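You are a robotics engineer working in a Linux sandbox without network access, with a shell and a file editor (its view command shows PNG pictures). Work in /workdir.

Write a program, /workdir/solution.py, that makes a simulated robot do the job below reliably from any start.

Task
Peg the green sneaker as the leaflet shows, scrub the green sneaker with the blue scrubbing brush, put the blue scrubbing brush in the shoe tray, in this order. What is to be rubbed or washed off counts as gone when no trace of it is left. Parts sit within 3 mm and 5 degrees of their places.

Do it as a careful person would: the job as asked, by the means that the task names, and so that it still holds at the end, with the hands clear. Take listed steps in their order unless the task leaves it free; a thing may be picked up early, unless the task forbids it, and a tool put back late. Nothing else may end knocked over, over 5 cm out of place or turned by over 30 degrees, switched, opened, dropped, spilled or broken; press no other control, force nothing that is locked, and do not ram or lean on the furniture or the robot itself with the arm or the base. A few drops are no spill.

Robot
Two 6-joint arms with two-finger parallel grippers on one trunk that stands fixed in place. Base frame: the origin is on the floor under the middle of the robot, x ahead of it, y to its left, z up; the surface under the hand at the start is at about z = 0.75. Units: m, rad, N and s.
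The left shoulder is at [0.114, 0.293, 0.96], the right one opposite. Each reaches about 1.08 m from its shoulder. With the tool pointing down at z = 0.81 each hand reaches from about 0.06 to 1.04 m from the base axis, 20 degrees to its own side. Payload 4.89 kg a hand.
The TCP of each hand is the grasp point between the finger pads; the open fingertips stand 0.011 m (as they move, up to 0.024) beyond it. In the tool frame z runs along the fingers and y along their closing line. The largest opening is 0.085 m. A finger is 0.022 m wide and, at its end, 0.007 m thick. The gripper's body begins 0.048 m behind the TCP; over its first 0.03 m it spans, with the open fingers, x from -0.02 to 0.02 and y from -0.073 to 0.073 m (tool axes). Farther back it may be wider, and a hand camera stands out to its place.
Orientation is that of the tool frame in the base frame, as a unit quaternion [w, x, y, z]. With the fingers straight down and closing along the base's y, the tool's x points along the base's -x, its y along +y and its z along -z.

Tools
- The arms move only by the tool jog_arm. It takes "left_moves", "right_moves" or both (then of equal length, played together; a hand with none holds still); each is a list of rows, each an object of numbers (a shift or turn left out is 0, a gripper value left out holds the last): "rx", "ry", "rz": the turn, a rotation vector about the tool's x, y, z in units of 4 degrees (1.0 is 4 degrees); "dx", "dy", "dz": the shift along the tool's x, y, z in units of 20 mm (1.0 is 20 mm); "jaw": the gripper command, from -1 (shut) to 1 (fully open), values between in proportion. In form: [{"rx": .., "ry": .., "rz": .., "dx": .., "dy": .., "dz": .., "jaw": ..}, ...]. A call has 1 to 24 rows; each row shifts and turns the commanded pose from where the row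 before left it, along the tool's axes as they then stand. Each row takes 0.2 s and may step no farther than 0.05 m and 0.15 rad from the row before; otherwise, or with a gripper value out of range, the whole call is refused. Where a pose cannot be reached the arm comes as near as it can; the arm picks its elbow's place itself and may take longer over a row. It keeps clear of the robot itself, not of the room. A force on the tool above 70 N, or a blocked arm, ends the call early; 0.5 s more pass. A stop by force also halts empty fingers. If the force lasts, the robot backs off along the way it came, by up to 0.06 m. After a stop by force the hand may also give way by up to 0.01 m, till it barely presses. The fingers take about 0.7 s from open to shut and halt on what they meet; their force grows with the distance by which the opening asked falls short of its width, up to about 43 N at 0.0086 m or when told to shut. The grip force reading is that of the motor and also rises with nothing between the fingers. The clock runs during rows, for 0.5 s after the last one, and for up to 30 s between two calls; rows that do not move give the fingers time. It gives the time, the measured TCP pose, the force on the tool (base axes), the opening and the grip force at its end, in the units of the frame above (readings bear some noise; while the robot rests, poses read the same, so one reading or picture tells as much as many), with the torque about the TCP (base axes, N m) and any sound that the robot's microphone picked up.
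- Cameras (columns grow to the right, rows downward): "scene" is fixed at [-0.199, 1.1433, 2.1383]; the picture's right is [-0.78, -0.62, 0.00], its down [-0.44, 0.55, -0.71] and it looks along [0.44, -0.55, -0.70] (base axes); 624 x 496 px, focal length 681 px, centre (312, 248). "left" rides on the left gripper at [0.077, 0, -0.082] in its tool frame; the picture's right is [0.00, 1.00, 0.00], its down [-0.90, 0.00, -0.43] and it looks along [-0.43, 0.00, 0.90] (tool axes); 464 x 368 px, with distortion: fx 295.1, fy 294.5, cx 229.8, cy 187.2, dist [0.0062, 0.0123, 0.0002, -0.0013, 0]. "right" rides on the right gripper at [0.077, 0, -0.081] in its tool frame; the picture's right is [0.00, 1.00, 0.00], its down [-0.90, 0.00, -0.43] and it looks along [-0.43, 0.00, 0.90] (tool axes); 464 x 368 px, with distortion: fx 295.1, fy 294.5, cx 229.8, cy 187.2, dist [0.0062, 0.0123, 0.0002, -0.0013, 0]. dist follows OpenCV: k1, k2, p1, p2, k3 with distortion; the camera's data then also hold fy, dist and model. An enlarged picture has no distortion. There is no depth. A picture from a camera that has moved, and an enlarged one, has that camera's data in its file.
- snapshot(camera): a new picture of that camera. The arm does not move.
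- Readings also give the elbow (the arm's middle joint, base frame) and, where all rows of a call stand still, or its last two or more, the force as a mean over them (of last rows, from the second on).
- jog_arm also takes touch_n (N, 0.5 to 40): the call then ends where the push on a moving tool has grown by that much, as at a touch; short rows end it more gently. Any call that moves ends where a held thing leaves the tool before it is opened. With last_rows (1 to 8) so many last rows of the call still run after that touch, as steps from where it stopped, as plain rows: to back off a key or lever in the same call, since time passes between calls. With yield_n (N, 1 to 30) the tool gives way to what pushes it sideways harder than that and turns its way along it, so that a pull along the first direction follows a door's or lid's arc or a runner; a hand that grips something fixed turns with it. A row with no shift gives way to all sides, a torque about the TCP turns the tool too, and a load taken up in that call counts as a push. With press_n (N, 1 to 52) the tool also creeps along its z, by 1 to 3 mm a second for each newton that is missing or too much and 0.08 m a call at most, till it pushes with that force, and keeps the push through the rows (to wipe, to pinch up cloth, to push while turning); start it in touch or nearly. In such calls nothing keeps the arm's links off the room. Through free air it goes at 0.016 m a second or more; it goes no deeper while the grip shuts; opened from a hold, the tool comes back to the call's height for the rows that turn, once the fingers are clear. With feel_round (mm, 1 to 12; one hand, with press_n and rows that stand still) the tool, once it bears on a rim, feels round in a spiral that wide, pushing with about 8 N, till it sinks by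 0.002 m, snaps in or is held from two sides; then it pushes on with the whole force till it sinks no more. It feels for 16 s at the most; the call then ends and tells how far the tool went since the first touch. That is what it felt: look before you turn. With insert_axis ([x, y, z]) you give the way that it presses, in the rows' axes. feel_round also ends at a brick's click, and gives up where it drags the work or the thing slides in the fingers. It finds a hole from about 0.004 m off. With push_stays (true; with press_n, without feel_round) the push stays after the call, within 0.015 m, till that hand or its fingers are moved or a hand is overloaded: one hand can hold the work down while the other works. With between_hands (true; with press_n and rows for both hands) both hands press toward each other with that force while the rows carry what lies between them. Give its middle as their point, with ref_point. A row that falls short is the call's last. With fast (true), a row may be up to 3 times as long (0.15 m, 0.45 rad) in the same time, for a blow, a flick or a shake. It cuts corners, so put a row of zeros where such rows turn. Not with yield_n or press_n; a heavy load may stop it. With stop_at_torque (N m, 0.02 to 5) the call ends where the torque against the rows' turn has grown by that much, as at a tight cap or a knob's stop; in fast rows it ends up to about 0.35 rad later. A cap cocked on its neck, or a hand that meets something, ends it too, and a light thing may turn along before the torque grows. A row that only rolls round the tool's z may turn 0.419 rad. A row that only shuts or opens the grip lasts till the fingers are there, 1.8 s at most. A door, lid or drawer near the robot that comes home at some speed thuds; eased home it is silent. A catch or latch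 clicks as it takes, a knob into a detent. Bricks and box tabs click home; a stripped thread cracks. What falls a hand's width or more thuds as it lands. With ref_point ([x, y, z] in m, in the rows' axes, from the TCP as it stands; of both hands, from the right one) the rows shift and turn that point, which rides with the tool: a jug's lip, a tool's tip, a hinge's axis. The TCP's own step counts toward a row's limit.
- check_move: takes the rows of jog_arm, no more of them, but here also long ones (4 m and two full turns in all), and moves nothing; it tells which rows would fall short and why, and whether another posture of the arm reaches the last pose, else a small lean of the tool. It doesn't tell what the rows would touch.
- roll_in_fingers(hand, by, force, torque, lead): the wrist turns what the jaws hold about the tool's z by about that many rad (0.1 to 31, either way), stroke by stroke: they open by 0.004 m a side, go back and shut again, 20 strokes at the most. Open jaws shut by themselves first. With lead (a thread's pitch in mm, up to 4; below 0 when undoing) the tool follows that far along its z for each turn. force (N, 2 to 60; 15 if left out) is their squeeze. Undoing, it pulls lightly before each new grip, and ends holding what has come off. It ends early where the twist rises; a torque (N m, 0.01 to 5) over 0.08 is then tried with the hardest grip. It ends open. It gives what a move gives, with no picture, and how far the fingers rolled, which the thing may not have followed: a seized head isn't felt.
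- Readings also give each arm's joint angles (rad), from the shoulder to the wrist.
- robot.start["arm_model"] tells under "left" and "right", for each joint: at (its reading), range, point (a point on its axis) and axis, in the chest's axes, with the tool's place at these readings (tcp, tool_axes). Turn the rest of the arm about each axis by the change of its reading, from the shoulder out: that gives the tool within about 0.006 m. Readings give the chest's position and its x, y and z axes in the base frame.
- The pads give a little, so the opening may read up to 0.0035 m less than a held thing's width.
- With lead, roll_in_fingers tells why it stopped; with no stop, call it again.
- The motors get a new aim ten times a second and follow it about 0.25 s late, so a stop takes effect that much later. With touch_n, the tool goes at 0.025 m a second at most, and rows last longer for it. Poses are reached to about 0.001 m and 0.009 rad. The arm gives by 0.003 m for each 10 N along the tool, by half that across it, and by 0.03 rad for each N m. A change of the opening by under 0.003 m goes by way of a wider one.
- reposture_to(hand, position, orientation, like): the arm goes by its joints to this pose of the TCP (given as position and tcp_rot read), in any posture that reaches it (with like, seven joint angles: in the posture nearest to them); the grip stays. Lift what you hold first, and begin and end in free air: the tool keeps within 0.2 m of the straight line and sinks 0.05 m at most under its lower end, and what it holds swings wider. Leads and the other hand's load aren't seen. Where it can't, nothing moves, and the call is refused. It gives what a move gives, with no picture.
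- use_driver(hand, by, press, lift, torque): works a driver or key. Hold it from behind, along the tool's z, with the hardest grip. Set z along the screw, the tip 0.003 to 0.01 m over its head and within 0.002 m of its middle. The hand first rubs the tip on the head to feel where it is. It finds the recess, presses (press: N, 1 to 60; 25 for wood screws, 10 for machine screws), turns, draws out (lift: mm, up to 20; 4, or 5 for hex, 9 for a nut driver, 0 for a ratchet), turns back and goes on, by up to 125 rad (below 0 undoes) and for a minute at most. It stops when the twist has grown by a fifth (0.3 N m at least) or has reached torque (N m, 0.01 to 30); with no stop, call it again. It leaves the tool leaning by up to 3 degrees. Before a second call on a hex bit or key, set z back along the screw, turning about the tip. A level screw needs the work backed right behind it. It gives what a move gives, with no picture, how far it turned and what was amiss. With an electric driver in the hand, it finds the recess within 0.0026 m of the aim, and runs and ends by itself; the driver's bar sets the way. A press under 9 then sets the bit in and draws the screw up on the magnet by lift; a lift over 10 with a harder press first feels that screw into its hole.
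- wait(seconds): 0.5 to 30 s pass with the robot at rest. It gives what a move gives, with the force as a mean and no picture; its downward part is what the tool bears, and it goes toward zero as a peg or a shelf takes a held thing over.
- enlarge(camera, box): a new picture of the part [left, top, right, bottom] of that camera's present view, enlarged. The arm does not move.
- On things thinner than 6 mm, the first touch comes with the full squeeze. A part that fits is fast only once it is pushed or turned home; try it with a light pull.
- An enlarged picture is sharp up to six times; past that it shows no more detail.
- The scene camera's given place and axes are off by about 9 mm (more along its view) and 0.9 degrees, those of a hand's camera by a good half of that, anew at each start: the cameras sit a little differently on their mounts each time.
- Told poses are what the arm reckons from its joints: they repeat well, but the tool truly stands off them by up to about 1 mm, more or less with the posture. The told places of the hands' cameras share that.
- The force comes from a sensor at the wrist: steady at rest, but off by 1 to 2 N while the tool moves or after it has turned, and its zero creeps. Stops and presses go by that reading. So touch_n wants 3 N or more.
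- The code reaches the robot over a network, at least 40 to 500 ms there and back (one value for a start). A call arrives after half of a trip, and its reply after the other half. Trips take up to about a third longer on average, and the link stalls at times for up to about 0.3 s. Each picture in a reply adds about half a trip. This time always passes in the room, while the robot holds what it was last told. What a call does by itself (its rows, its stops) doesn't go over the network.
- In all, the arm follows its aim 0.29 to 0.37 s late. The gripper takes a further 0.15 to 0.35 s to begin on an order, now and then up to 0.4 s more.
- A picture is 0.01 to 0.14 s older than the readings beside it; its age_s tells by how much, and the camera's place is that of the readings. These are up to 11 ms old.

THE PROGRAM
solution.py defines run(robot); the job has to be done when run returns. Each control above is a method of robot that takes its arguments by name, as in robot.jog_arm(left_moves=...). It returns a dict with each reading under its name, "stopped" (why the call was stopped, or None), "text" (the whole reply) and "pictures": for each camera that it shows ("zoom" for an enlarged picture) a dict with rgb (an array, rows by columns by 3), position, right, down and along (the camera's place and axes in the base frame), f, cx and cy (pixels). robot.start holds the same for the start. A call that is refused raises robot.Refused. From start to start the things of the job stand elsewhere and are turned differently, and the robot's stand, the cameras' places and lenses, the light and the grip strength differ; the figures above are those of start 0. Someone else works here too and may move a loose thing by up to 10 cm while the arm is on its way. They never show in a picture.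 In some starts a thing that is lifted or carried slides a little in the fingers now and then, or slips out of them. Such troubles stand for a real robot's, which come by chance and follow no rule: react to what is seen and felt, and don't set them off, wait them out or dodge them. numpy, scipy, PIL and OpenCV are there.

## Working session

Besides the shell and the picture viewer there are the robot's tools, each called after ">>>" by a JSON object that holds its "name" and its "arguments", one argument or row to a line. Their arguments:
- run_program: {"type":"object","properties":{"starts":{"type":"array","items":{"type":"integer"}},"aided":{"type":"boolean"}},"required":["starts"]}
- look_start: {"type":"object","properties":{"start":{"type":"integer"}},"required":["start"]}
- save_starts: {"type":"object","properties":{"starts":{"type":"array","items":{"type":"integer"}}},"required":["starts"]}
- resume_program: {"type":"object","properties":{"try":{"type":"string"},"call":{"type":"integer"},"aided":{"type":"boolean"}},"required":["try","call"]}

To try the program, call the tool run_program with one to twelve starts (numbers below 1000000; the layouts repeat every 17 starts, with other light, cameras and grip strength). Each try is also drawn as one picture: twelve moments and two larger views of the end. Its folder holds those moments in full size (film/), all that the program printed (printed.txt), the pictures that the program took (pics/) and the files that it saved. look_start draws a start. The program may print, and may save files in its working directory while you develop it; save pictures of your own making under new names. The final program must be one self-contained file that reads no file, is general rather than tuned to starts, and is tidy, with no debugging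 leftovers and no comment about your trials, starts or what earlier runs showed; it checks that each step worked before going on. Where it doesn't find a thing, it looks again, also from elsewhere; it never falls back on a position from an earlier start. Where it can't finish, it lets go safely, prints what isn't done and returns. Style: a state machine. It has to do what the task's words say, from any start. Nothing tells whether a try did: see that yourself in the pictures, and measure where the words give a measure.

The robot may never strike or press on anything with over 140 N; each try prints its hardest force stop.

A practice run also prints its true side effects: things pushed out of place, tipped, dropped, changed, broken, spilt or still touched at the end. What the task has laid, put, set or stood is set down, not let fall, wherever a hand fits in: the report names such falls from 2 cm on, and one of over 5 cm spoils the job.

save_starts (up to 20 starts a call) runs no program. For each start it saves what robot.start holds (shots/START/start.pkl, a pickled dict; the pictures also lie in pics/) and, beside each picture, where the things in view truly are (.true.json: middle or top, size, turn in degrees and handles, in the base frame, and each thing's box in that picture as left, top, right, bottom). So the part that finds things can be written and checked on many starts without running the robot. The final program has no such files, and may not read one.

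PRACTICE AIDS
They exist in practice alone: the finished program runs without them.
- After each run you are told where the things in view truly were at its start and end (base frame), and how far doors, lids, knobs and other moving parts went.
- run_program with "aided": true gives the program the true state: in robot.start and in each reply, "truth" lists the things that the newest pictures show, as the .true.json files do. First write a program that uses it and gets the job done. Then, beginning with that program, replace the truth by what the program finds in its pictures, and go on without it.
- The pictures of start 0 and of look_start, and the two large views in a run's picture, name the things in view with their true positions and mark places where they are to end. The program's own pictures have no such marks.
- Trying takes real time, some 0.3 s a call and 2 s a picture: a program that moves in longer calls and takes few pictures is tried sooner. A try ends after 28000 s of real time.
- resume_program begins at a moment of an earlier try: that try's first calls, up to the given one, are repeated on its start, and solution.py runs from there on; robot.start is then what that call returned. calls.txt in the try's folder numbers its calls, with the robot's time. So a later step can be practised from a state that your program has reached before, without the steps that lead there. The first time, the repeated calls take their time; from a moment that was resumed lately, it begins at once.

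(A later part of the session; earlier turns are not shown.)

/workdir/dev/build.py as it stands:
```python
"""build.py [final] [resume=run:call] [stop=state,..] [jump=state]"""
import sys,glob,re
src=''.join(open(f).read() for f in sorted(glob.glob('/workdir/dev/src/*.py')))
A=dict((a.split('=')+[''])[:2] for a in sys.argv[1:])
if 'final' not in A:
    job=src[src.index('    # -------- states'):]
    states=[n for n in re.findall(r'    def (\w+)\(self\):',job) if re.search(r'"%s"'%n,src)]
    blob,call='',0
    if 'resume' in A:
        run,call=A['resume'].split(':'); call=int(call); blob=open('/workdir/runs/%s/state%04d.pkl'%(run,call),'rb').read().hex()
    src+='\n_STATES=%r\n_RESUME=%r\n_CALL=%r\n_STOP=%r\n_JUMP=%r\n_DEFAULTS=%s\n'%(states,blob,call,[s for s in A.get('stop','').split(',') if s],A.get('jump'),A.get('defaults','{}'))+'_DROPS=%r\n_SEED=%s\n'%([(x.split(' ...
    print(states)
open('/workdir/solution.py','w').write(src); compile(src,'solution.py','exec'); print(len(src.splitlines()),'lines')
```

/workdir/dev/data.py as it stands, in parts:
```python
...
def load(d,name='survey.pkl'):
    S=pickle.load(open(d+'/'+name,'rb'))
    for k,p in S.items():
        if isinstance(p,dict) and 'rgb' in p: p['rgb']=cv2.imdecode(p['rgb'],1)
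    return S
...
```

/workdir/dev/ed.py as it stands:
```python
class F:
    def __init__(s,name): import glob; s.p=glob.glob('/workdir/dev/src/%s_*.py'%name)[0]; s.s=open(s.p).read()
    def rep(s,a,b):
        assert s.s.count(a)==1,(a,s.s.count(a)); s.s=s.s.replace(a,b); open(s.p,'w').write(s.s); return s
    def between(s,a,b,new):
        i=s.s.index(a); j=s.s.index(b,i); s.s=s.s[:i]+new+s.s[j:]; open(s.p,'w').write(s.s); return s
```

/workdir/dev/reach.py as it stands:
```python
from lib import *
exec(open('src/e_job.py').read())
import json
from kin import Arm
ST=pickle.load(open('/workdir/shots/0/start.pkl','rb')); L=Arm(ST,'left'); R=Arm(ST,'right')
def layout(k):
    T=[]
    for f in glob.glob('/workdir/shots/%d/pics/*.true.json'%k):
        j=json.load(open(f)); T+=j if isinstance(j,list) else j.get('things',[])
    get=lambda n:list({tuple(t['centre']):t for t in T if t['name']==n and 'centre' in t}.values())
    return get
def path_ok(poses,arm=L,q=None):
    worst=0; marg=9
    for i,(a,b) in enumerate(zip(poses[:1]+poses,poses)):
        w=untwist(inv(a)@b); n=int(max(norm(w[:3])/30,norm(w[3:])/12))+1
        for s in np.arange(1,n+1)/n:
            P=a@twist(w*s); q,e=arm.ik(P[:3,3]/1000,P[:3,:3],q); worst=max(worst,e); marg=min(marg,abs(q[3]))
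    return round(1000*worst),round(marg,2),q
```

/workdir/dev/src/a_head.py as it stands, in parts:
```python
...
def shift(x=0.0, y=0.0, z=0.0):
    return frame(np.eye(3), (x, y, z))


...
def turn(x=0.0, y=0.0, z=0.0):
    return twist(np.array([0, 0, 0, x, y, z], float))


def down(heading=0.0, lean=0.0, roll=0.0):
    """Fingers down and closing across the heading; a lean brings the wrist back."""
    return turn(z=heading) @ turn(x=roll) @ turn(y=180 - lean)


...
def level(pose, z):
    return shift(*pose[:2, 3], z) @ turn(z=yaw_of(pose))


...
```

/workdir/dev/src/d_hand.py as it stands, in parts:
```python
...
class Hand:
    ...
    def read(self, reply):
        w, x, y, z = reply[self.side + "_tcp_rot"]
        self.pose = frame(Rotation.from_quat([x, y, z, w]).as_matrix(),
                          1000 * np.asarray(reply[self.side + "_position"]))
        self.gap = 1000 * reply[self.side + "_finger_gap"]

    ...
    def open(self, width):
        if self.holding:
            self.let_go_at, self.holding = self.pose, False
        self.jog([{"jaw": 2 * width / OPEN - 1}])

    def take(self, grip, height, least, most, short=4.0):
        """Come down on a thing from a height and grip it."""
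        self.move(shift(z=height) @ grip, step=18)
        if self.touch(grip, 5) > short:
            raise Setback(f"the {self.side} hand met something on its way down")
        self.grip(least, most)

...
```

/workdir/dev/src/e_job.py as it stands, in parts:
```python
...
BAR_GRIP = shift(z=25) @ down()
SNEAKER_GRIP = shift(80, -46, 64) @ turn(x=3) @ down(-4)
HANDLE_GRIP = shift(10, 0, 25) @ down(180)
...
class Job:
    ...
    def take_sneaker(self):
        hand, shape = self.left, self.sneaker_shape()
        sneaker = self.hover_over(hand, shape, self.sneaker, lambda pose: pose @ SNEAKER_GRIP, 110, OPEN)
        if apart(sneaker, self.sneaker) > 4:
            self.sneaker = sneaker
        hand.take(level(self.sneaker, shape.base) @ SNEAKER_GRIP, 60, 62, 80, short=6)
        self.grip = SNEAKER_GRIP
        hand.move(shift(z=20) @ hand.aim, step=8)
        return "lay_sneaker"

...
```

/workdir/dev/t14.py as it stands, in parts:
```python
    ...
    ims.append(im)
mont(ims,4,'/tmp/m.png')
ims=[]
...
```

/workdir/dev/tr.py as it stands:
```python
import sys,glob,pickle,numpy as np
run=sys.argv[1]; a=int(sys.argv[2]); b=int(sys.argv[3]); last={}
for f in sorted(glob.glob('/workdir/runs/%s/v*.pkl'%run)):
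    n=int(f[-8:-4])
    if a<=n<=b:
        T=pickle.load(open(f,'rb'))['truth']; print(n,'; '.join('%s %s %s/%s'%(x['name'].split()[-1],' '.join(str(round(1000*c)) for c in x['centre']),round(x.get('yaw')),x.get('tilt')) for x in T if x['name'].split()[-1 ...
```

View /workdir/dev/leafrect.png

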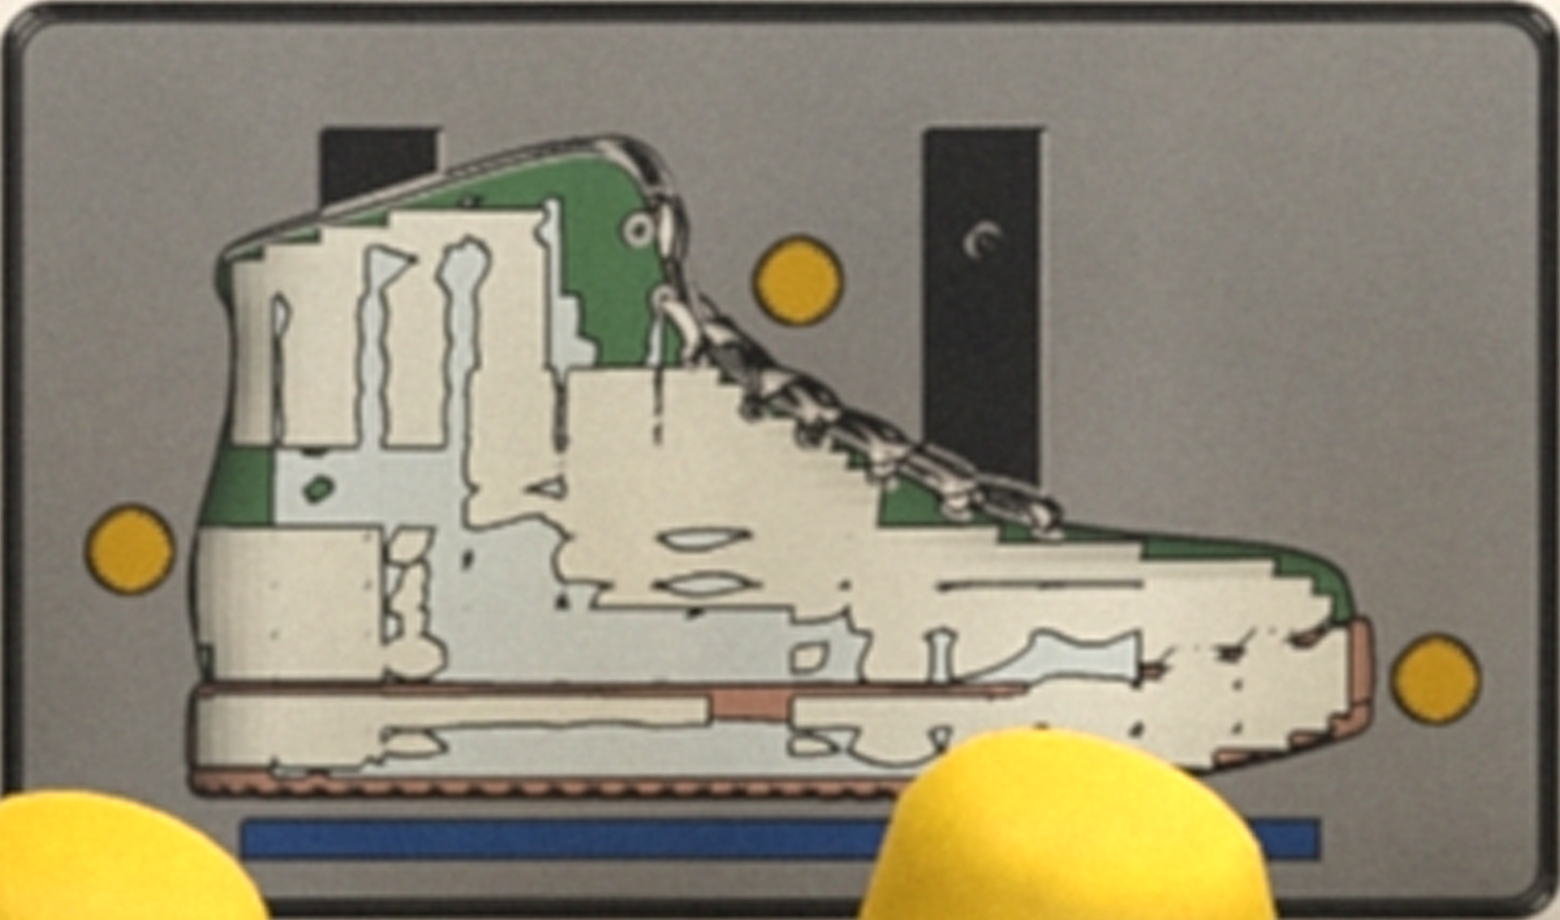

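View /workdir/runs/024_start45/film.png

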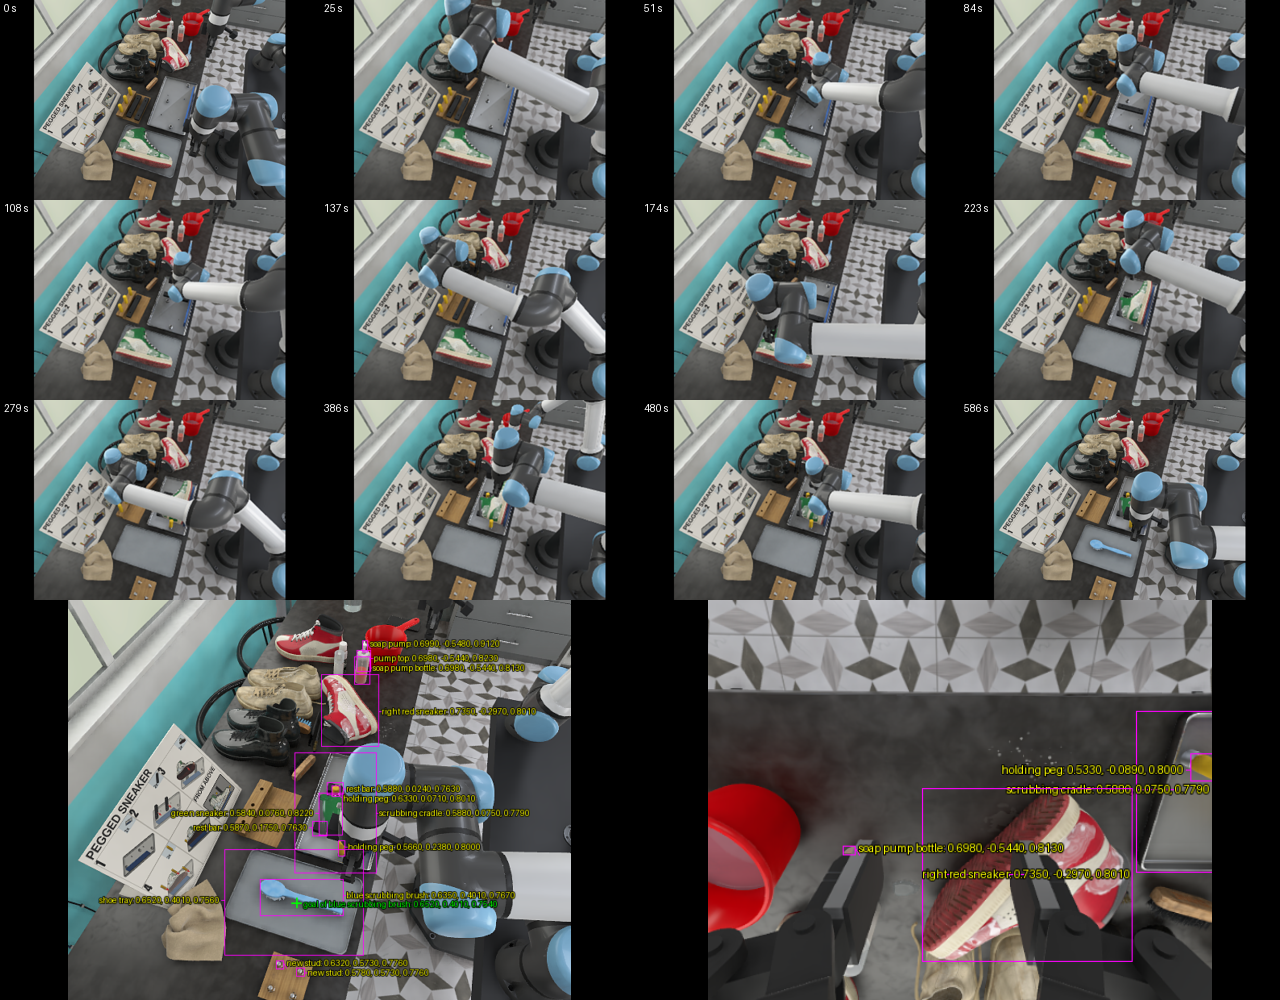

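```bash
cd /workdir/dev && cat _r.py; W=200 ./lg 024_start43 71 108
```

```text
from reach import *
print(np.round(L.rng,2).tolist())
for k in range(17):
    g=layout(k); c=g('scrubbing cradle'); P=g('holding peg')
    if not c or len(P)<3: print(k,'missing',len(c),len(P)); continue
    C=tpose(c[0],750); P=sorted([tpose(p,776) for p in P],key=lambda p:-apart(p,SHOULDER)); out=[]
    for name,peg in zip(('heel','toe','lace'),P):
        h=turn(z=np.degrees(np.arctan2(*(peg-SHOULDER)[1::-1,3])))
        for lean in (0,10,20,28):
            G=peg_grip(46 if name=='lace' else 34,lean)
            if path_ok([shift(15,0,z)@spot(peg)@h@G for z in (55,0)])[0]<1: break
        by,aside,side=PEG_ROUTES[name]; place=C@PEG_PLACES[name]@turn(z=side); beside=C@shift(*aside,48)@inv(C)@place
        s=shift(-50,0,48)@spot(peg)@h@G
        r=path_ok([s,spot(C@shift(*by,71))@h@G,beside@G,place@G]); out.append((name,lean,r[0],r[1],round(r[2][6],1)))
    print(k,C[:2,3],[round(apart(p,SHOULDER)) for p in P],out)
 71 130.6 fit CRADLE (550.1 166.3 749.8 | yaw -89.9 tilt 0.1) q 0.91 d [ 0.1 -0.3 -0.2 0. -0.1 -0.1]
 71 130.6 fit CRADLE (550.1 166.3 749.8 | yaw -89.9 tilt 0.1) q 0.91 d [-3.9 -4.3 -0.2 0. -0.1 0.1]
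 71 130.6 fit BAR (550.7 266.2 752.7 | yaw 0.0 tilt 0.1) q 0.81 d [ 0.7 -0.1 -1. 0. 0. -0. ]
 71 130.6 fit BAR (551.2 114.9 752.8 | yaw 0.0 tilt 0.0) q 0.82 d [ 1. -0.4 -1. 0. 0. -0. ]
 71 130.6 STATE check_sneaker
 72 133.9 jog l 7 [ 673.8 419.9 1057.3] F [-0.3,-0.6,-0.8] M [0.09,-0.03,-0.02] gap 0.0444 0.0 
 74 136.6 jog l 4 [ 580.3 426.3 1120.9] F [0.4,-0.7,-1.0] M [0.13,0.03,-0.05] gap 0.0444 0.1 
 75 136.6 fit SNEAKER (592.4 519.2 754.5 | yaw -1.3 tilt 0.1) q 0.88 d [-9.6 3.2 0.5 0. 0.1 -1.3]
 75 136.6 STATE take_sneaker
 76 139.2 jog l 1 1.0 [ 580.5 426.2 1120.9] F [-0.1,-0.7,-0.8] M [0.1,0.0,-0.05] gap 0.0851 0.1 
 77 141.4 jog l 6 [670.8 472. 928.3] F [0.2,-0.1,-0.2] M [0.0,0.03,-0.04] gap 0.0851 0.2 
 78 141.4 fit SNEAKER (592.5 519.9 754.5 | yaw -1.5 tilt 0.1) q 0.84 d [ 0. 0.7 -0. -0. 0. -0.2]
 79 143.6 jog l 3 [671.1 472.1 877.9] F [0.1,-1.0,-0.6] M [0.14,0.01,0.0] gap 0.0851 0.0 
 80 147.0 jog l 12 {'touch_n': 5} [671.5 471.6 818.2] F [-0.2,0.6,0.3] M [-0.09,-0.02,0.01] gap 0.0851 0.1 
 81 149.3 jog l 1 -1.0 [671.8 470.8 820.2] F [1.1,-0.3,4.2] M [0.11,-0.01,-0.05] gap 0.0707 20.6 
 82 150.9 jog l 3 [671.5 471.1 838.1] F [-0.5,0.0,-0.4] M [0.0,-0.04,-0.02] gap 0.0688 0.1 
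 82 150.9 STATE lay_sneaker
 83 156.1 jog l 21 [546.3 439.2 893. ] F [-0.1,-0.3,-3.4] M [0.11,0.07,0.0] gap 0.0673 21.4 
 84 160.5 jog l 17 [515.4 85.5 892.1] F [0.4,0.4,-3.4] M [0.2,0.08,-0.11] gap 0.0673 20.8 
 85 160.5 in_hand SNEAKER (561.4 148.8 792.5 | yaw -89.4 tilt 11.6) q 0.82 of 6 slid [ 16.6 0.1 -35.6 -1.3 -11.6 0.8]
 86 163.1 jog l 4 [503.6 83.3 903. ] F [0.9,0.6,-3.9] M [-0.06,0.05,-0.16] gap 0.067 20.9 
 87 164.5 jog l 6 {'touch_n': 5} [503.7 82.7 901.5] F [0.6,-1.1,-2.7] M [-0.1,0.11,0.0] gap 0.067 20.6 row 3 (left touch 
 88 166.5 jog l 5 [498.7 83.2 867.4] F [-1.2,-5.0,0.2] M [0.05,-0.37,-0.29] gap 0.067 20.0 
 89 168.2 jog l 4 {'touch_n': 7} [497. 82.2 860.1] F [-0.5,0.5,-3.5] M [-0.1,0.07,0.11] gap 0.067 20.0 row 4 (left touch 
 90 169.8 jog l 1 1.0 [496.9 82. 860.2] F [-0.1,0.1,-0.6] M [0.0,0.0,-0.02] gap 0.0851 0.1 
 91 171.8 jog l 5 [496.8 82.1 919.4] F [-0.3,-0.5,-0.5] M [0.1,-0.04,0.0] gap 0.0851 0.1 
 91 171.8 STATE check_sneaker
 92 175.7 jog l 14 [ 571.3 164.5 1058.5] F [-1.1,1.0,-0.1] M [-0.2,-0.07,0.14] gap 0.0851 0.1 
 93 175.7 fit SNEAKER (549.4 158.1 772.2 | yaw -92.7 tilt 0.1) q 0.85 d [ 7. 1.4 0.2 -0.1 -0. -2.8]
 93 175.7 fit SNEAKER (549.4 158.0 772.2 | yaw -92.7 tilt 0.1) q 0.85 d [-2.1 1.3 0.2 -0.1 -0. 0.3]
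 93 175.7 fit CRADLE (550.4 166.5 750.7 | yaw -89.9 tilt 0.2) q 0.65 d [-0.2 0.3 0.7 0.1 -0.1 0.1]
 93 175.7 fit CRADLE (550.4 166.5 750.7 | yaw -89.9 tilt 0.2) q 0.65 d [-4.2 -3.7 0.7 0.1 -0.1 0.1]
 93 175.7 STATE take_sneaker
 94 177.9 jog l 1 1.0 [ 571.4 164.3 1058.4] F [-1.0,0.8,-0.2] M [-0.18,-0.07,0.13] gap 0.0851 0.0 
 95 181.8 jog l 14 [499.9 80.1 946.6] F [-0.5,0.1,-0.4] M [-0.01,-0.06,0.0] gap 0.0851 0.1 
 96 181.8 fit SNEAKER (549.6 158.7 772.3 | yaw -92.7 tilt 0.1) q 0.77 d [-0.7 0.2 0.1 -0. -0. 0. ]
 97 183.9 jog l 3 [500. 80.2 896.1] F [0.4,0.4,-0.4] M [-0.06,0.04,0.0] gap 0.0851 0.2 
 98 187.6 jog l 13 {'touch_n': 5} [499.4 80.2 836.3] F [-0.4,0.7,0.0] M [-0.11,-0.06,0.01] gap 0.0851 0.1 
 99 189.8 jog l 1 -1.0 [498.4 79.1 837.8] F [-4.0,-3.0,4.9] M [0.07,-0.13,0.03] gap 0.0699 21.1 
 100 191.6 jog l 3 [499.3 80.1 856.2] F [-0.6,0.4,-4.9] M [-0.43,-0.03,-0.01] gap 0.0692 19.7 
 100 191.6 STATE lay_sneaker
 101 191.6 in_hand SNEAKER (549.9 157.2 786.6 | yaw -92.0 tilt 2.3) q 0.80 of 3 slid [-0.1 0.4 -5.3 -2.1 -0.5 1.1]
 102 193.6 jog l 2 [498. 85.3 849.5] F [-1.1,0.0,-4.5] M [-0.39,-0.08,0.0] gap 0.0692 18.9 
 103 195.5 jog l 4 {'touch_n': 7} [498.3 84.8 838.7] F [0.6,0.6,-3.2] M [-0.35,0.1,-0.02] gap 0.0692 19.2 row 4 (left touch 
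 104 197.1 jog l 1 1.0 [498.3 84.8 838.8] F [-0.2,0.3,-0.5] M [-0.05,-0.05,-0.03] gap 0.0847 0.1 
 105 198.9 jog l 4 [497.7 85.9 898.5] F [-0.1,0.0,-0.7] M [0.0,-0.05,-0.02] gap 0.0847 0.0 
 105 198.9 STATE check_sneaker
 106 202.7 jog l 14 [ 570.8 166.9 1057.3] F [-0.8,1.2,-0.1] M [-0.24,-0.05,0.14] gap 0.0847 0.1 
 107 202.7 fit SNEAKER (547.0 165.5 772.4 | yaw -90.5 tilt 0.0) q 0.83 d [-0.3 -1.2 0.4 -0. -0. -0.6]
 107 202.7 fit SNEAKER (547.0 165.5 772.4 | yaw -90.5 tilt 0.0) q 0.83 d [-3.3 1.8 0.4 -0. -0. -0.5]
 107 202.7 fit CRADLE (550.4 166.5 750.8 | yaw -89.9 tilt 0.1) q 0.62 d [ 0. -0. 0.8 0.1 -0.1 -0. ]
 107 202.7 fit CRADLE (550.4 166.5 750.8 | yaw -89.9 tilt 0.1) q 0.62 d [-4. -4. 0.8 0.1 -0.1 0.1]
 107 202.7 STATE check_pegs
 108 205.4 jog l 3 [ 489.7 178.9 1040.9] F [-0.5,0.9,0.0] M [-0.2,-0.04,0.1] gap 0.0847 0.1 
```

```bash
cd /workdir/dev && ./py <<'E'
import json
for f in glob.glob('/workdir/shots/0/pics/*scene*.true.json'):
    j=json.load(open(f)); T=j if isinstance(j,list) else j.get('things',[])
    for t in T:
        if t['name'] in('green sneaker','blue scrubbing brush','shoe tray','scrubbing cradle') or 'goal' in t['name']: print(t)
d=np.load('shoe2.npz'); print({k:d[k].shape for k in d})
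E
grep -h "jog l 1 *-1.0" ../runs/0[12]*/log.txt | grep "gap 0.0[67]" | awk '{print $(NF-1),$NF}' | sort -k2 -n | tr '\n' ';'; grep -H "in_hand SNEAKER" ../runs/02[0-4]*/log.txt | sed 's/  */ /g' | cut -c9-170
```

```text
{'name': 'scrubbing cradle', 'centre': [0.615, 0.115, 0.779], 'size': [0.39, 0.23, 0.058], 'yaw': -90.0, 'tilt': 0, 'foot_top_z': [0.75, 0.808], 'box': [245, 256, 378, 338]}
{'name': 'green sneaker', 'centre': [0.66, 0.446, 0.804], 'size': [0.297, 0.108, 0.162], 'yaw': 0.0, 'tilt': 89, 'foot_top_z': [0.734, 0.873], 'box': [193, 278, 291, 379]}
{'name': 'blue scrubbing brush', 'centre': [0.575, -0.393, 0.765], 'size': [0.235, 0.049, 0.03], 'yaw': -106.0, 'tilt': 0, 'foot_top_z': [0.75, 0.78], 'box': [401, 175, 459, 207]}
{'name': 'shoe tray', 'centre': [0.66, 0.445, 0.756], 'size': [0.21, 0.34, 0.012], 'yaw': -90.0, 'tilt': 0, 'foot_top_z': [0.75, 0.762], 'box': [158, 297, 301, 402]}
{'Z': (180, 310), 'T': (720, 1240, 3), 'Zr': (180, 310)}
0.071 20.3;0.0707 20.6;0.0707 20.6;0.0707 20.6;0.0703 20.7;0.0703 20.7;0.0707 20.8;0.0703 20.9;0.0699 21.1;0.071 21.2;0.0699 21.3;0.0701 27.3;0.0712 27.5;0.0713 27.5;0.0704 27.7;0.0704 27.9;0.0713 28.2;0.0711 28.4;0.0712 36.5;0.0716 36.6;0.0704 36.8;0.0707 36.8;0.0708 36.9;0.0717 37.6;0.0717 37.9;0.0704 38.6;0.0707 41.5;022_start38/log.txt: 84 154.6 in_hand SNEAKER (570.0 13.7 841.5 | yaw -90.2 tilt 2.2) q 0.80 of 1 slid [ 0.4 1.3 -3.7 -1.6 0.8 -0.2]
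022_start38/log.txt: 100 183.8 in_hand SNEAKER (564.5 15.6 787.3 | yaw -89.5 tilt 1.9) q 0.81 of 1 slid [-0.1 1. -4.3 -1.9 0.3 0.4]
022_start38/log.txt: 114 209.2 in_hand SNEAKER (563.0 15.1 787.4 | yaw -89.6 tilt 2.1) q 0.83 of 1 slid [-0.3 0.9 -4.3 -1.9 0.4 0.4]
022_start38/log.txt: 128 234.2 in_hand SNEAKER (562.1 15.4 786.5 | yaw -89.3 tilt 1.7) q 0.83 of 1 slid [ 0. 0.9 -4.5 -1.8 0.3 0.5]
022_start53/log.txt: 81 143.2 in_hand SNEAKER (659.2 -26.9 842.0 | yaw -91.3 tilt 2.1) q 0.79 of 50 slid [-0.2 1.3 -2.9 -1.7 0.9 0. ]
023_start28/log.txt: 85 156.8 in_hand SNEAKER (598.3 72.5 823.5 | yaw -88.8 tilt 2.4) q 0.87 of 9 slid [ 0.6 0.2 -5.8 -1.9 -1. 1.1]
023_start36/log.txt: 82 146.5 in_hand SNEAKER (667.6 -27.5 823.7 | yaw -90.8 tilt 1.5) q 0.80 of 9 slid [-1.3 1.2 -4.6 -1.4 0.9 0.6]
023_start36/log.txt: 98 172.3 in_hand SNEAKER (653.9 -26.4 787.0 | yaw -91.3 tilt 1.9) q 0.80 of 9 slid [-1.2 1.5 -4.6 -1.8 0.9 0.1]
023_start43/log.txt: 85 163.0 in_hand SNEAKER (561.2 162.9 820.5 | yaw -86.9 tilt 3.7) q 0.80 of 9 slid [ 1.7 -1.1 -9.1 -1.8 -3. 3.2]
023_start43/log.txt: 101 194.4 in_hand SNEAKER (546.7 164.3 785.4 | yaw -89.6 tilt 2.2) q 0.83 of 9 slid [-0.3 0.4 -5.5 -1.9 -0.3 1.1]
023_start43/log.txt: 115 222.0 in_hand SNEAKER (546.4 160.5 785.0 | yaw -89.3 tilt 3.6) q 0.80 of 9 slid [ 3.5 -0.5 -6.6 -2.6 -1.8 0.7]
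023_start43/log.txt: 129 249.1 in_hand SNEAKER (546.7 167.8 785.5 | yaw -87.6 tilt 2.3) q 0.83 of 9 slid [-0.3 0.1 -6.3 -1.6 -1.2 2.2]
023_start43/log.txt: 143 277.0 in_hand SNEAKER (545.3 164.1 783.7 | yaw -88.7 tilt 2.6) q 0.83 of 9 slid [-0.4 0.2 -6.1 -1.7 -0.8 1.7]
023_start43/log.txt: 157 303.8 in_hand SNEAKER (545.5 165.2 785.6 | yaw -88.6 tilt 2.4) q 0.79 of 9 slid [-0.5 0.1 -5.7 -1.7 -0.7 2. ]
023_start43/log.txt: 171 331.0 in_hand SNEAKER (546.1 159.6 786.4 | yaw -88.3 tilt 2.9) q 0.82 of 9 slid [ 4.9 -0.6 -5.6 -2.2 -1.4 1.8]
023_start43/log.txt: 185 358.6 in_hand SNEAKER (548.2 173.3 787.2 | yaw -90.1 tilt 2.1) q 0.83 of 9 slid [-3.1 0.2 -5.2 -1.9 1.3 1.1]
024_start28/log.txt: 85 154.1 in_hand SNEAKER (598.5 73.1 823.8 | yaw -88.5 tilt 2.5) q 0.83 of 3 slid [ 0.2 -0.6 -6.3 -2.1 -0.4 1.5]
024_start36/log.txt: 81 131.5 in_hand SNEAKER (669.1 -27.1 823.1 | yaw -91.5 tilt 1.4) q 0.78 of 3 slid [-0.1 1.3 -4.8 -1.4 0.1 0.2]
024_start36/log.txt: 97 156.7 in_hand SNEAKER (655.4 -26.5 786.6 | yaw -91.4 tilt 1.9) q 0.79 of 3 slid [-0.1 1.3 -4.6 -1.7 0.4 0.3]
024_start43/log.txt: 85 160.5 in_hand SNEAKER (561.4 148.8 792.5 | yaw -89.4 tilt 11.6) q 0.82 of 6 slid [ 16.6 0.1 -35.6 -1.3 -11.6 0.8]
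024_start43/log.txt: 101 191.6 in_hand SNEAKER (549.9 157.2 786.6 | yaw -92.0 tilt 2.3) q 0.80 of 3 slid [-0.1 0.4 -5.3 -2.1 -0.5 1.1]
024_start45/log.txt: 111 208.6 in_hand SNEAKER (596.9 74.3 822.2 | yaw -89.0 tilt 2.3) q 0.82 of 3 slid [ 0.1 -0.1 -6.7 -2.6 -0.5 1.1]
```

```bash
cd /workdir/dev && python - <<'E'
exec(open('/workdir/dev/ed.py').read())
s=open('build.py').read()
s=s.replace("    job=src[src.index","    if 'extra' in A: src+='\\n'+open(A['extra']).read()\n    job=src[src.index")
open('build.py','w').write(s)
F('e').rep("SNEAKER_GRIP = shift(80, -46, 64) @ turn(x=3) @ down(-4)","SNEAKER_GRIP = shift(73, -45, 54) @ turn(x=2) @ down(0, -18)")\
.rep("""        hand.take(level(self.sneaker, shape.base) @ SNEAKER_GRIP, 60, 62, 80, short=6)
        self.grip = SNEAKER_GRIP
""","""        sneaker = level(self.sneaker, shape.base)
        hand.take(sneaker @ SNEAKER_GRIP, 65, 62, 80, short=16)
        self.grip = inv(sneaker) @ hand.aim
""")
E
python build.py resume=024_start43:75 stop=check_pegs
./py <<'E'
d=np.load('shoe2.npz'); Z=d['Z']; T=d['T']
print(np.nanmax(Z)); 
for x in range(40,140,10): 
    col=Z[:,155+x]; print(x, np.nanmax(col).round(1), np.nanargmax(col)-90)
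E
```

```text
['survey', 'check_bars', 'take_bar', 'set_bar', 'retrieve_bar', 'check_sneaker', 'take_sneaker', 'lay_sneaker', 'check_pegs', 'take_peg', 'set_peg', 'retrieve_peg', 'stand_peg', 'take_brush', 'hand_over', 'scrub', 'inspect', 'stow']
1222 lines
867.1629733522436
40 867.0 89
50 867.2 89
60 865.0 87
70 863.2 61
80 862.5 84
90 861.8 83
100 861.0 82
110 856.7 83
120 848.8 63
130 843.7 82
```

>>> {"name": "resume_program", "arguments": {
  "try": "024_start43",
  "call": 75,
  "aided": true
}}

```text
start 43: the program ran to its end; ended at 229 s after 45 calls; force stops 0; side effects: stud3 tipped; stud3 was pushed out of place; picture: runs/025_start43/film.png
truly, at the start (base frame, m): scrubbing cradle middle [0.551, 0.167, 0.779], turned -90.0 degrees; rest bar middle [0.727, 0.246, 0.763], turned -176.0 degrees; rest bar middle [0.795, 0.27, 0.763], turned 1.0 degrees; holding peg middle [0.847, 0.336, 0.802], turned -89.0 degrees; holding peg middle [0.847, 0.271, 0.802], turned -89.0 degrees; holding peg middle [0.848, 0.206, 0.802], turned -89.0 degrees; green sneaker middle [0.593, 0.52, 0.804], turned -1.0 degrees; blue scrubbing brush middle [0.539, -0.353, 0.765], turned -111.0 degrees; soap pump middle [0.649, -0.448, 0.912], slid to -0.0 (shut 0.0, open 0.01); pump top middle [0.648, -0.444, 0.823], turned -90.0 degrees; red water dipper middle [0.564, -0.599, 0.812], turned -113.0 degrees; soap pump bottle middle [0.648, -0.444, 0.813], turned -90.0 degrees; white spray cap middle [0.739, -0.482, 0.867], turned -102.0 degrees; white cleaner spray button middle [0.742, -0.439, 0.856], slid to -0.0 (shut 0.0, open 0.004); clear spray cap middle [0.742, -0.439, 0.848], turned -90.0 degrees; waterproofing spray can middle [0.739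, -0.482, 0.805], turned -102.0 degrees
truly, at the end (base frame, m): scrubbing cradle middle [0.551, 0.167, 0.779], turned -90.0 degrees; rest bar middle [0.551, 0.116, 0.763], turned -90.0 degrees; rest bar middle [0.551, 0.266, 0.763], turned 90.0 degrees; holding peg middle [0.847, 0.335, 0.802], turned -89.0 degrees; holding peg middle [0.848, 0.27, 0.802], turned -89.0 degrees; holding peg middle [0.848, 0.206, 0.802], turned -89.0 degrees; green sneaker middle [0.549, 0.165, 0.822], turned -90.0 degrees; blue scrubbing brush middle [0.539, -0.353, 0.765], turned -111.0 degrees; shoe tray top [0.589, 0.521, 0.754], turned -92.0 degrees; soap pump middle [0.649, -0.448, 0.912], slid to -0.0 (shut 0.0, open 0.01); pump top middle [0.648, -0.444, 0.823], turned -90.0 degrees; soap pump bottle middle [0.648, -0.444, 0.813], turned -90.0 degrees; red water dipper middle [0.564, -0.599, 0.812], turned -113.0 degrees; white spray cap middle [0.739, -0.482, 0.867], turned -102.0 degrees; black-bristled shoe brush middle [0.731, 0.069, 0.768], turned -108.0 degrees; white cleaner spray button middle [0.742, -0.439, 0.856], slid to -0.0 (shut 0.0, open 0.004)
truly, parts that move: soap pump slides from 0 (shut) to 10 (open) mm: -0 at the start, -0 to -0 on the way, -0 at the end; white cleaner spray button slides from 0 (shut) to 4 (open) mm: -0 at the start, -0 to -0 on the way, -0 at the end
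lay_sneaker: the left hand lost what it held
```

```bash
cd /workdir/dev && W=200 ./lg 025_start43 75 130; python tr.py 025_start43 75 130 sneaker tray
```

```text
 75 0.0 STATE take_sneaker
 76 139.6 jog l 1 1.0 [ 580.3 426.2 1121.2] F [0.1,-0.6,-0.9] M [0.09,0.02,-0.05] gap 0.0851 0.0 
 77 141.8 jog l 6 [664.6 472.6 918. ] F [-0.2,-0.3,-0.4] M [0.06,0.0,-0.03] gap 0.0851 0.0 
 78 141.8 fit SNEAKER (592.7 519.3 754.3 | yaw -1.3 tilt 0.0) q 0.88 d [ 0.3 0.1 -0.2 -0. -0. -0.1]
 79 144.3 jog l 3 [664.2 472.9 872.1] F [-0.4,-0.3,-0.2] M [0.02,-0.03,-0.03] gap 0.0851 0.0 
 80 148.0 jog l 13 {'touch_n': 5} [664.1 473.1 815.5] F [-0.1,-0.1,-0.2] M [-0.04,-0.02,0.02] gap 0.0851 0.2 row 13 (left touch 
 81 150.3 jog l 1 -1.0 [665.2 473.2 818.5] F [1.6,0.2,5.9] M [0.26,0.22,-0.03] gap 0.0696 22.0 
 82 152.0 jog l 3 [663.5 472.5 834.5] F [0.0,0.6,-4.1] M [0.07,-0.03,0.04] gap 0.0696 21.6 
 82 152.0 STATE lay_sneaker
 83 154.6 jog l 21 [637.3 467.5 891.9] F [0.6,-0.6,-0.7] M [0.11,0.07,-0.05] gap 0.0 17.4 row 9 (left hand): the held thing left the tool {'stopped in row 9 (left hand)': 'the held thing left the tool
 83 154.6 SETBACK the left hand lost what it held
 84 155.8 jog r 1 [ 480.4 -399.7 1080. ] F [0.4,-0.4,-0.2] M [0.07,0.04,0.02] gap 0.0851 0.0 
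 85 157.1 jog l 1 [637.1 466.9 892.6] F [0.1,-0.5,-0.2] M [0.12,0.02,-0.03] gap 0.0 18.0 
 86 158.7 jog l 3 [637.2 466.9 932.9] F [0.5,-0.1,-1.4] M [0.08,0.09,-0.01] gap 0.0 17.9 
 86 158.7 STATE check_sneaker
 87 160.7 jog l 5 [ 614.7 518.6 1058.7] F [-0.2,-0.1,-0.9] M [0.01,-0.02,0.02] gap 0.0 17.8 
 88 160.7 fit SNEAKER (605.6 539.4 754.3 | yaw -0.7 tilt 0.1) q 0.89 d [-4.9 2.2 0.3 -0. 0.1 -0.7]
 88 160.7 STATE take_sneaker
 89 163.5 jog l 1 1.0 [ 614.8 518.6 1058.6] F [0.1,0.1,-0.5] M [-0.02,0.02,0.01] gap 0.0851 0.0 
 90 165.3 jog l 4 [677.8 493.6 918.7] F [-0.1,0.6,-0.2] M [-0.08,-0.01,0.05] gap 0.0851 0.0 
 91 165.3 fit SNEAKER (605.7 539.9 754.2 | yaw -0.7 tilt 0.0) q 0.87 d [ 0.1 0.5 -0.1 -0. -0. -0.1]
 92 167.6 jog l 3 [678. 493.6 873. ] F [-0.1,0.7,-0.1] M [-0.07,-0.01,0.05] gap 0.0851 0.0 
 93 171.4 jog l 14 {'touch_n': 5} [678.4 493. 815.1] F [0.3,-0.6,0.4] M [0.04,0.03,-0.02] gap 0.0851 0.1 row 14 (left touch 
 94 173.9 jog l 1 -1.0 [679.1 493.3 817.4] F [1.6,1.7,4.6] M [0.3,0.09,-0.05] gap 0.0699 21.2 
 95 175.5 jog l 3 [677.1 493.1 833.6] F [-0.8,-0.5,-3.4] M [0.18,-0.12,-0.02] gap 0.0696 22.0 
 95 175.5 STATE lay_sneaker
 96 180.9 jog l 22 [559.7 465.8 892.9] F [0.5,-1.4,-4.7] M [-0.08,0.05,-0.1] gap 0.0688 19.7 
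 97 185.6 jog l 18 [515.7 91.4 893.8] F [0.4,-1.3,-4.5] M [-0.1,0.07,-0.12] gap 0.0688 19.8 
 98 185.6 in_hand SNEAKER (561.4 150.6 807.4 | yaw -90.2 tilt 15.6) q 0.83 of 6 slid [ 14.2 0.3 -25.1 -2.7 -15.3 -0.7]
 99 188.3 jog l 5 [504.6 85.3 885.9] F [0.6,-0.7,-4.7] M [-0.19,0.09,-0.1] gap 0.0688 19.5 
 100 190.5 jog l 6 {'touch_n': 5} [503.3 85.4 859.4] F [0.4,0.0,-3.8] M [-0.41,0.08,0.03] gap 0.0688 19.7 
 101 191.9 jog l 2 [499.1 84.5 847.2] F [-0.3,0.0,-4.5] M [-0.36,0.01,0.0] gap 0.0688 19.5 
 102 193.9 jog l 4 {'touch_n': 7} [499.7 83.9 836. ] F [-1.0,-1.6,-1.1] M [-0.05,-0.2,0.0] gap 0.0688 19.5 row 4 (left touch 
 103 195.5 jog l 1 1.0 [499.4 85.1 835.6] F [0.5,-0.3,0.0] M [0.04,0.05,0.05] gap 0.0851 0.1 
 104 197.3 jog l 4 [500.6 85.3 895.5] F [0.4,-0.2,0.1] M [0.04,0.04,0.01] gap 0.0851 0.1 
 104 197.3 STATE check_sneaker
 105 201.1 jog l 14 [ 572.8 167.5 1056.5] F [-0.8,0.9,0.1] M [-0.2,-0.13,0.15] gap 0.0851 0.0 
 106 201.1 fit SNEAKER (545.3 165.2 772.4 | yaw -90.2 tilt 0.0) q 0.86 d [-0.2 -2.8 0.4 -0. -0. -0.2]
 106 201.1 fit SNEAKER (545.3 165.2 772.4 | yaw -90.2 tilt 0.0) q 0.86 d [-3.2 0.2 0.4 -0. -0. -0.2]
 106 201.1 fit CRADLE (550.1 166.5 750.7 | yaw -89.9 tilt 0.1) q 0.62 d [-0.2 -0. 0.7 0.1 -0. 0. ]
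 106 201.1 STATE take_sneaker
 107 203.6 jog l 1 1.0 [ 573. 167.5 1056.3] F [-0.9,0.4,-0.2] M [-0.15,-0.15,0.13] gap 0.0851 0.0 
 108 207.2 jog l 13 [500.1 93. 936. ] F [0.0,-0.5,0.2] M [0.07,-0.04,0.0] gap 0.0851 0.1 
 109 207.2 fit SNEAKER (545.8 165.3 772.2 | yaw -90.2 tilt 0.1) q 0.84 d [-0.1 0.5 -0.2 -0. -0.1 0. ]
 110 209.4 jog l 3 [500.5 93. 891. ] F [0.1,0.0,-0.1] M [0.0,-0.05,0.0] gap 0.0851 0.1 
 111 213.3 jog l 14 {'touch_n': 5} [500.4 92.5 832.8] F [-0.8,-1.4,2.1] M [0.0,-0.02,0.0] gap 0.0851 0.1 row 14 (left touch 
 112 215.6 jog l 1 -1.0 [500.6 92.2 836. ] F [1.2,-2.3,6.0] M [0.15,-0.13,-0.04] gap 0.0699 21.5 
 113 217.2 jog l 3 [499.1 93.3 852.5] F [0.1,1.4,-3.5] M [-0.2,-0.07,0.06] gap 0.0696 20.7 
 113 217.2 STATE lay_sneaker
 114 217.2 in_hand SNEAKER (544.6 165.9 780.7 | yaw -90.6 tilt 3.5) q 0.77 of 3 slid [ 0.1 0.2 -11.2 -3.1 -2.2 -0.4]
 115 219.3 jog l 2 [500.9 90.1 849.6] F [-0.1,0.2,-3.4] M [-0.05,0.05,0.22] gap 0.0696 21.6 
 116 221.2 jog l 4 {'touch_n': 7} [501.6 88.8 837.3] F [-1.2,-1.1,-2.0] M [-0.07,-0.18,0.04] gap 0.0696 21.0 row 4 (left touch 
 117 222.8 jog l 1 1.0 [501.8 89.9 837.4] F [0.0,-0.8,0.2] M [0.09,0.01,0.0] gap 0.0851 0.1 
 118 224.9 jog l 5 [501.4 89.9 897.5] F [-0.5,-0.8,0.1] M [0.08,-0.08,-0.02] gap 0.0851 0.2 
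 118 224.9 STATE check_sneaker
 119 228.7 jog l 14 [ 572.4 168.3 1057.5] F [-1.3,0.0,0.1] M [-0.08,-0.16,0.15] gap 0.0851 0.1 
 120 228.7 fit SNEAKER (548.7 164.5 772.2 | yaw -90.5 tilt 0.1) q 0.87 d [ 1.1 -0.8 0.2 -0. -0. -0.6]
 120 228.7 fit SNEAKER (548.7 164.5 772.2 | yaw -90.5 tilt 0.1) q 0.87 d [-4.9 2.2 0.2 -0. -0. -0.5]
 120 228.7 fit CRADLE (550.2 166.4 750.6 | yaw -89.9 tilt 0.1) q 0.64 d [ 0.1 0. 0.6 0.1 -0.1 -0. ]
 120 228.7 fit CRADLE (550.2 166.4 750.6 | yaw -89.9 tilt 0.1) q 0.64 d [-3.9 -4. 0.6 0.1 -0.1 0.1]
 120 228.7 END
78 sneaker 593 520 804 -1/89; tray 593 519 756 -91/0
88 sneaker 606 540 804 -1/89; tray 590 521 756 -91/0
91 sneaker 606 540 804 -1/89; tray 590 521 756 -91/0
98 sneaker 562 163 855 -90/94
106 sneaker 546 166 822 -90/89
109 sneaker 546 166 822 -90/89
114 sneaker 546 167 830 -91/93
120 sneaker 549 165 822 -90/89
```

View /workdir/runs/025_start43/film.png

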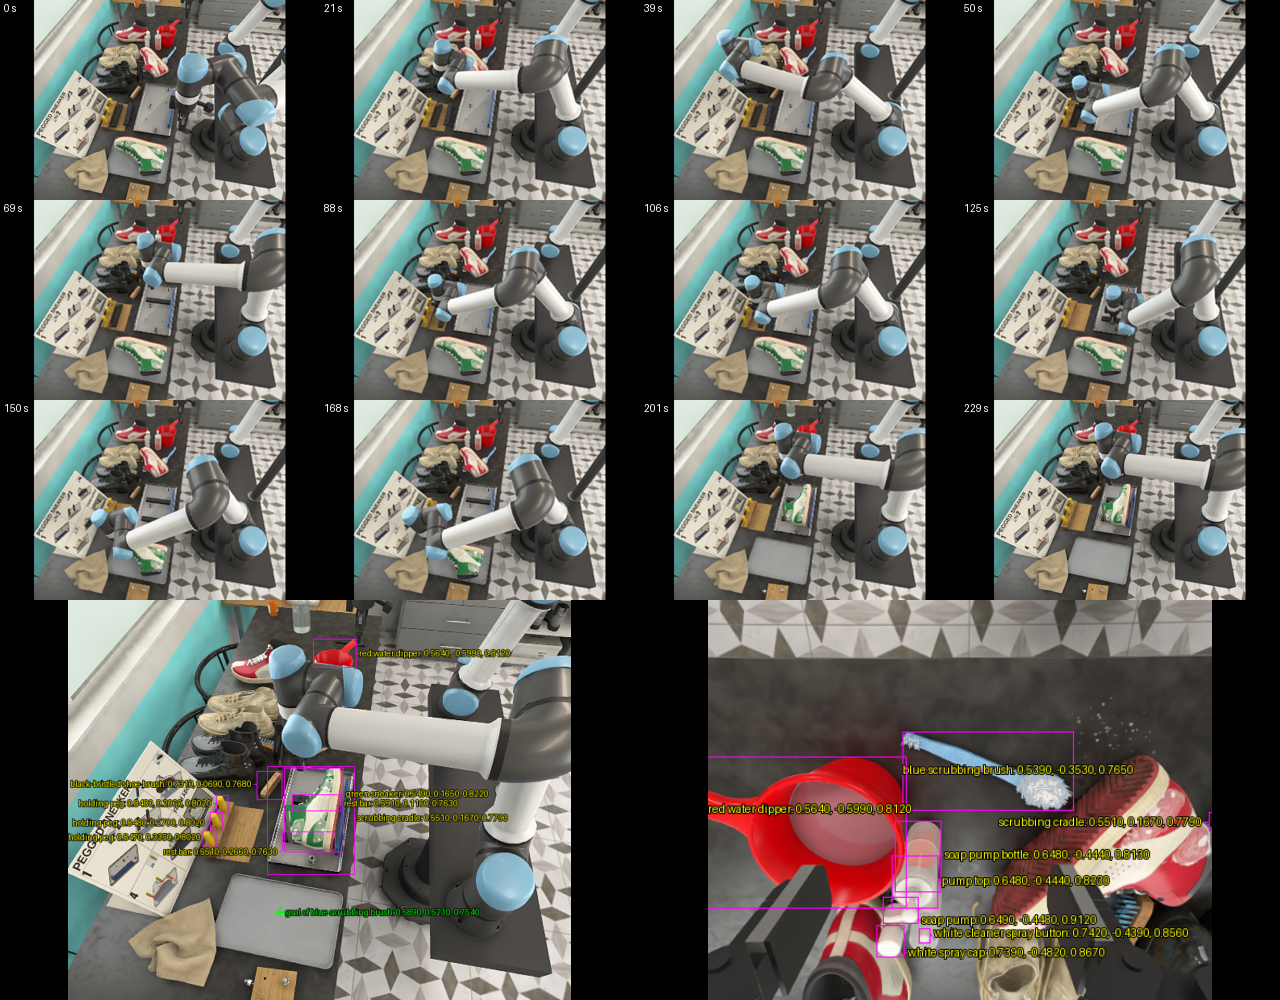

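```bash
cd /workdir/dev && grep -n "shoe2" *.py p/* 2>/dev/null | head; ./py <<'E'
d=np.load('shoe2.npz'); Z=d['Z']; T=d['T']; Zr=d['Zr']
im=T.copy(); print(im.dtype,im.shape)
im=np.clip(im,0,255).astype(np.uint8) if im.max()>2 else (im*255).astype(np.uint8)
for x in range(-140,150,20): cv2.line(im,((x+155)*4,0),((x+155)*4,719),(255,0,255),1); cv2.putText(im,str(x),((x+155)*4+2,12),0,0.45,(255,255,0))
for r in range(10,180,20): cv2.line(im,(0,r*4),(1239,r*4),(255,0,255),1); cv2.putText(im,str(90-r),(2,r*4-2),0,0.45,(255,255,0))
cv2.imwrite('/tmp/m.png',im[...,::-1])
E
```

```text
t10.py:47:np.savez('shoe2.npz',Z=Z,T=T,Zr=Zr)
t11.py:2:d=np.load('shoe2.npz'); Z,T=d['Z'],d['T']; T=cv2.resize(T,None,fx=1.5,fy=1.5); s=6
uint8 (720, 1240, 3)
```

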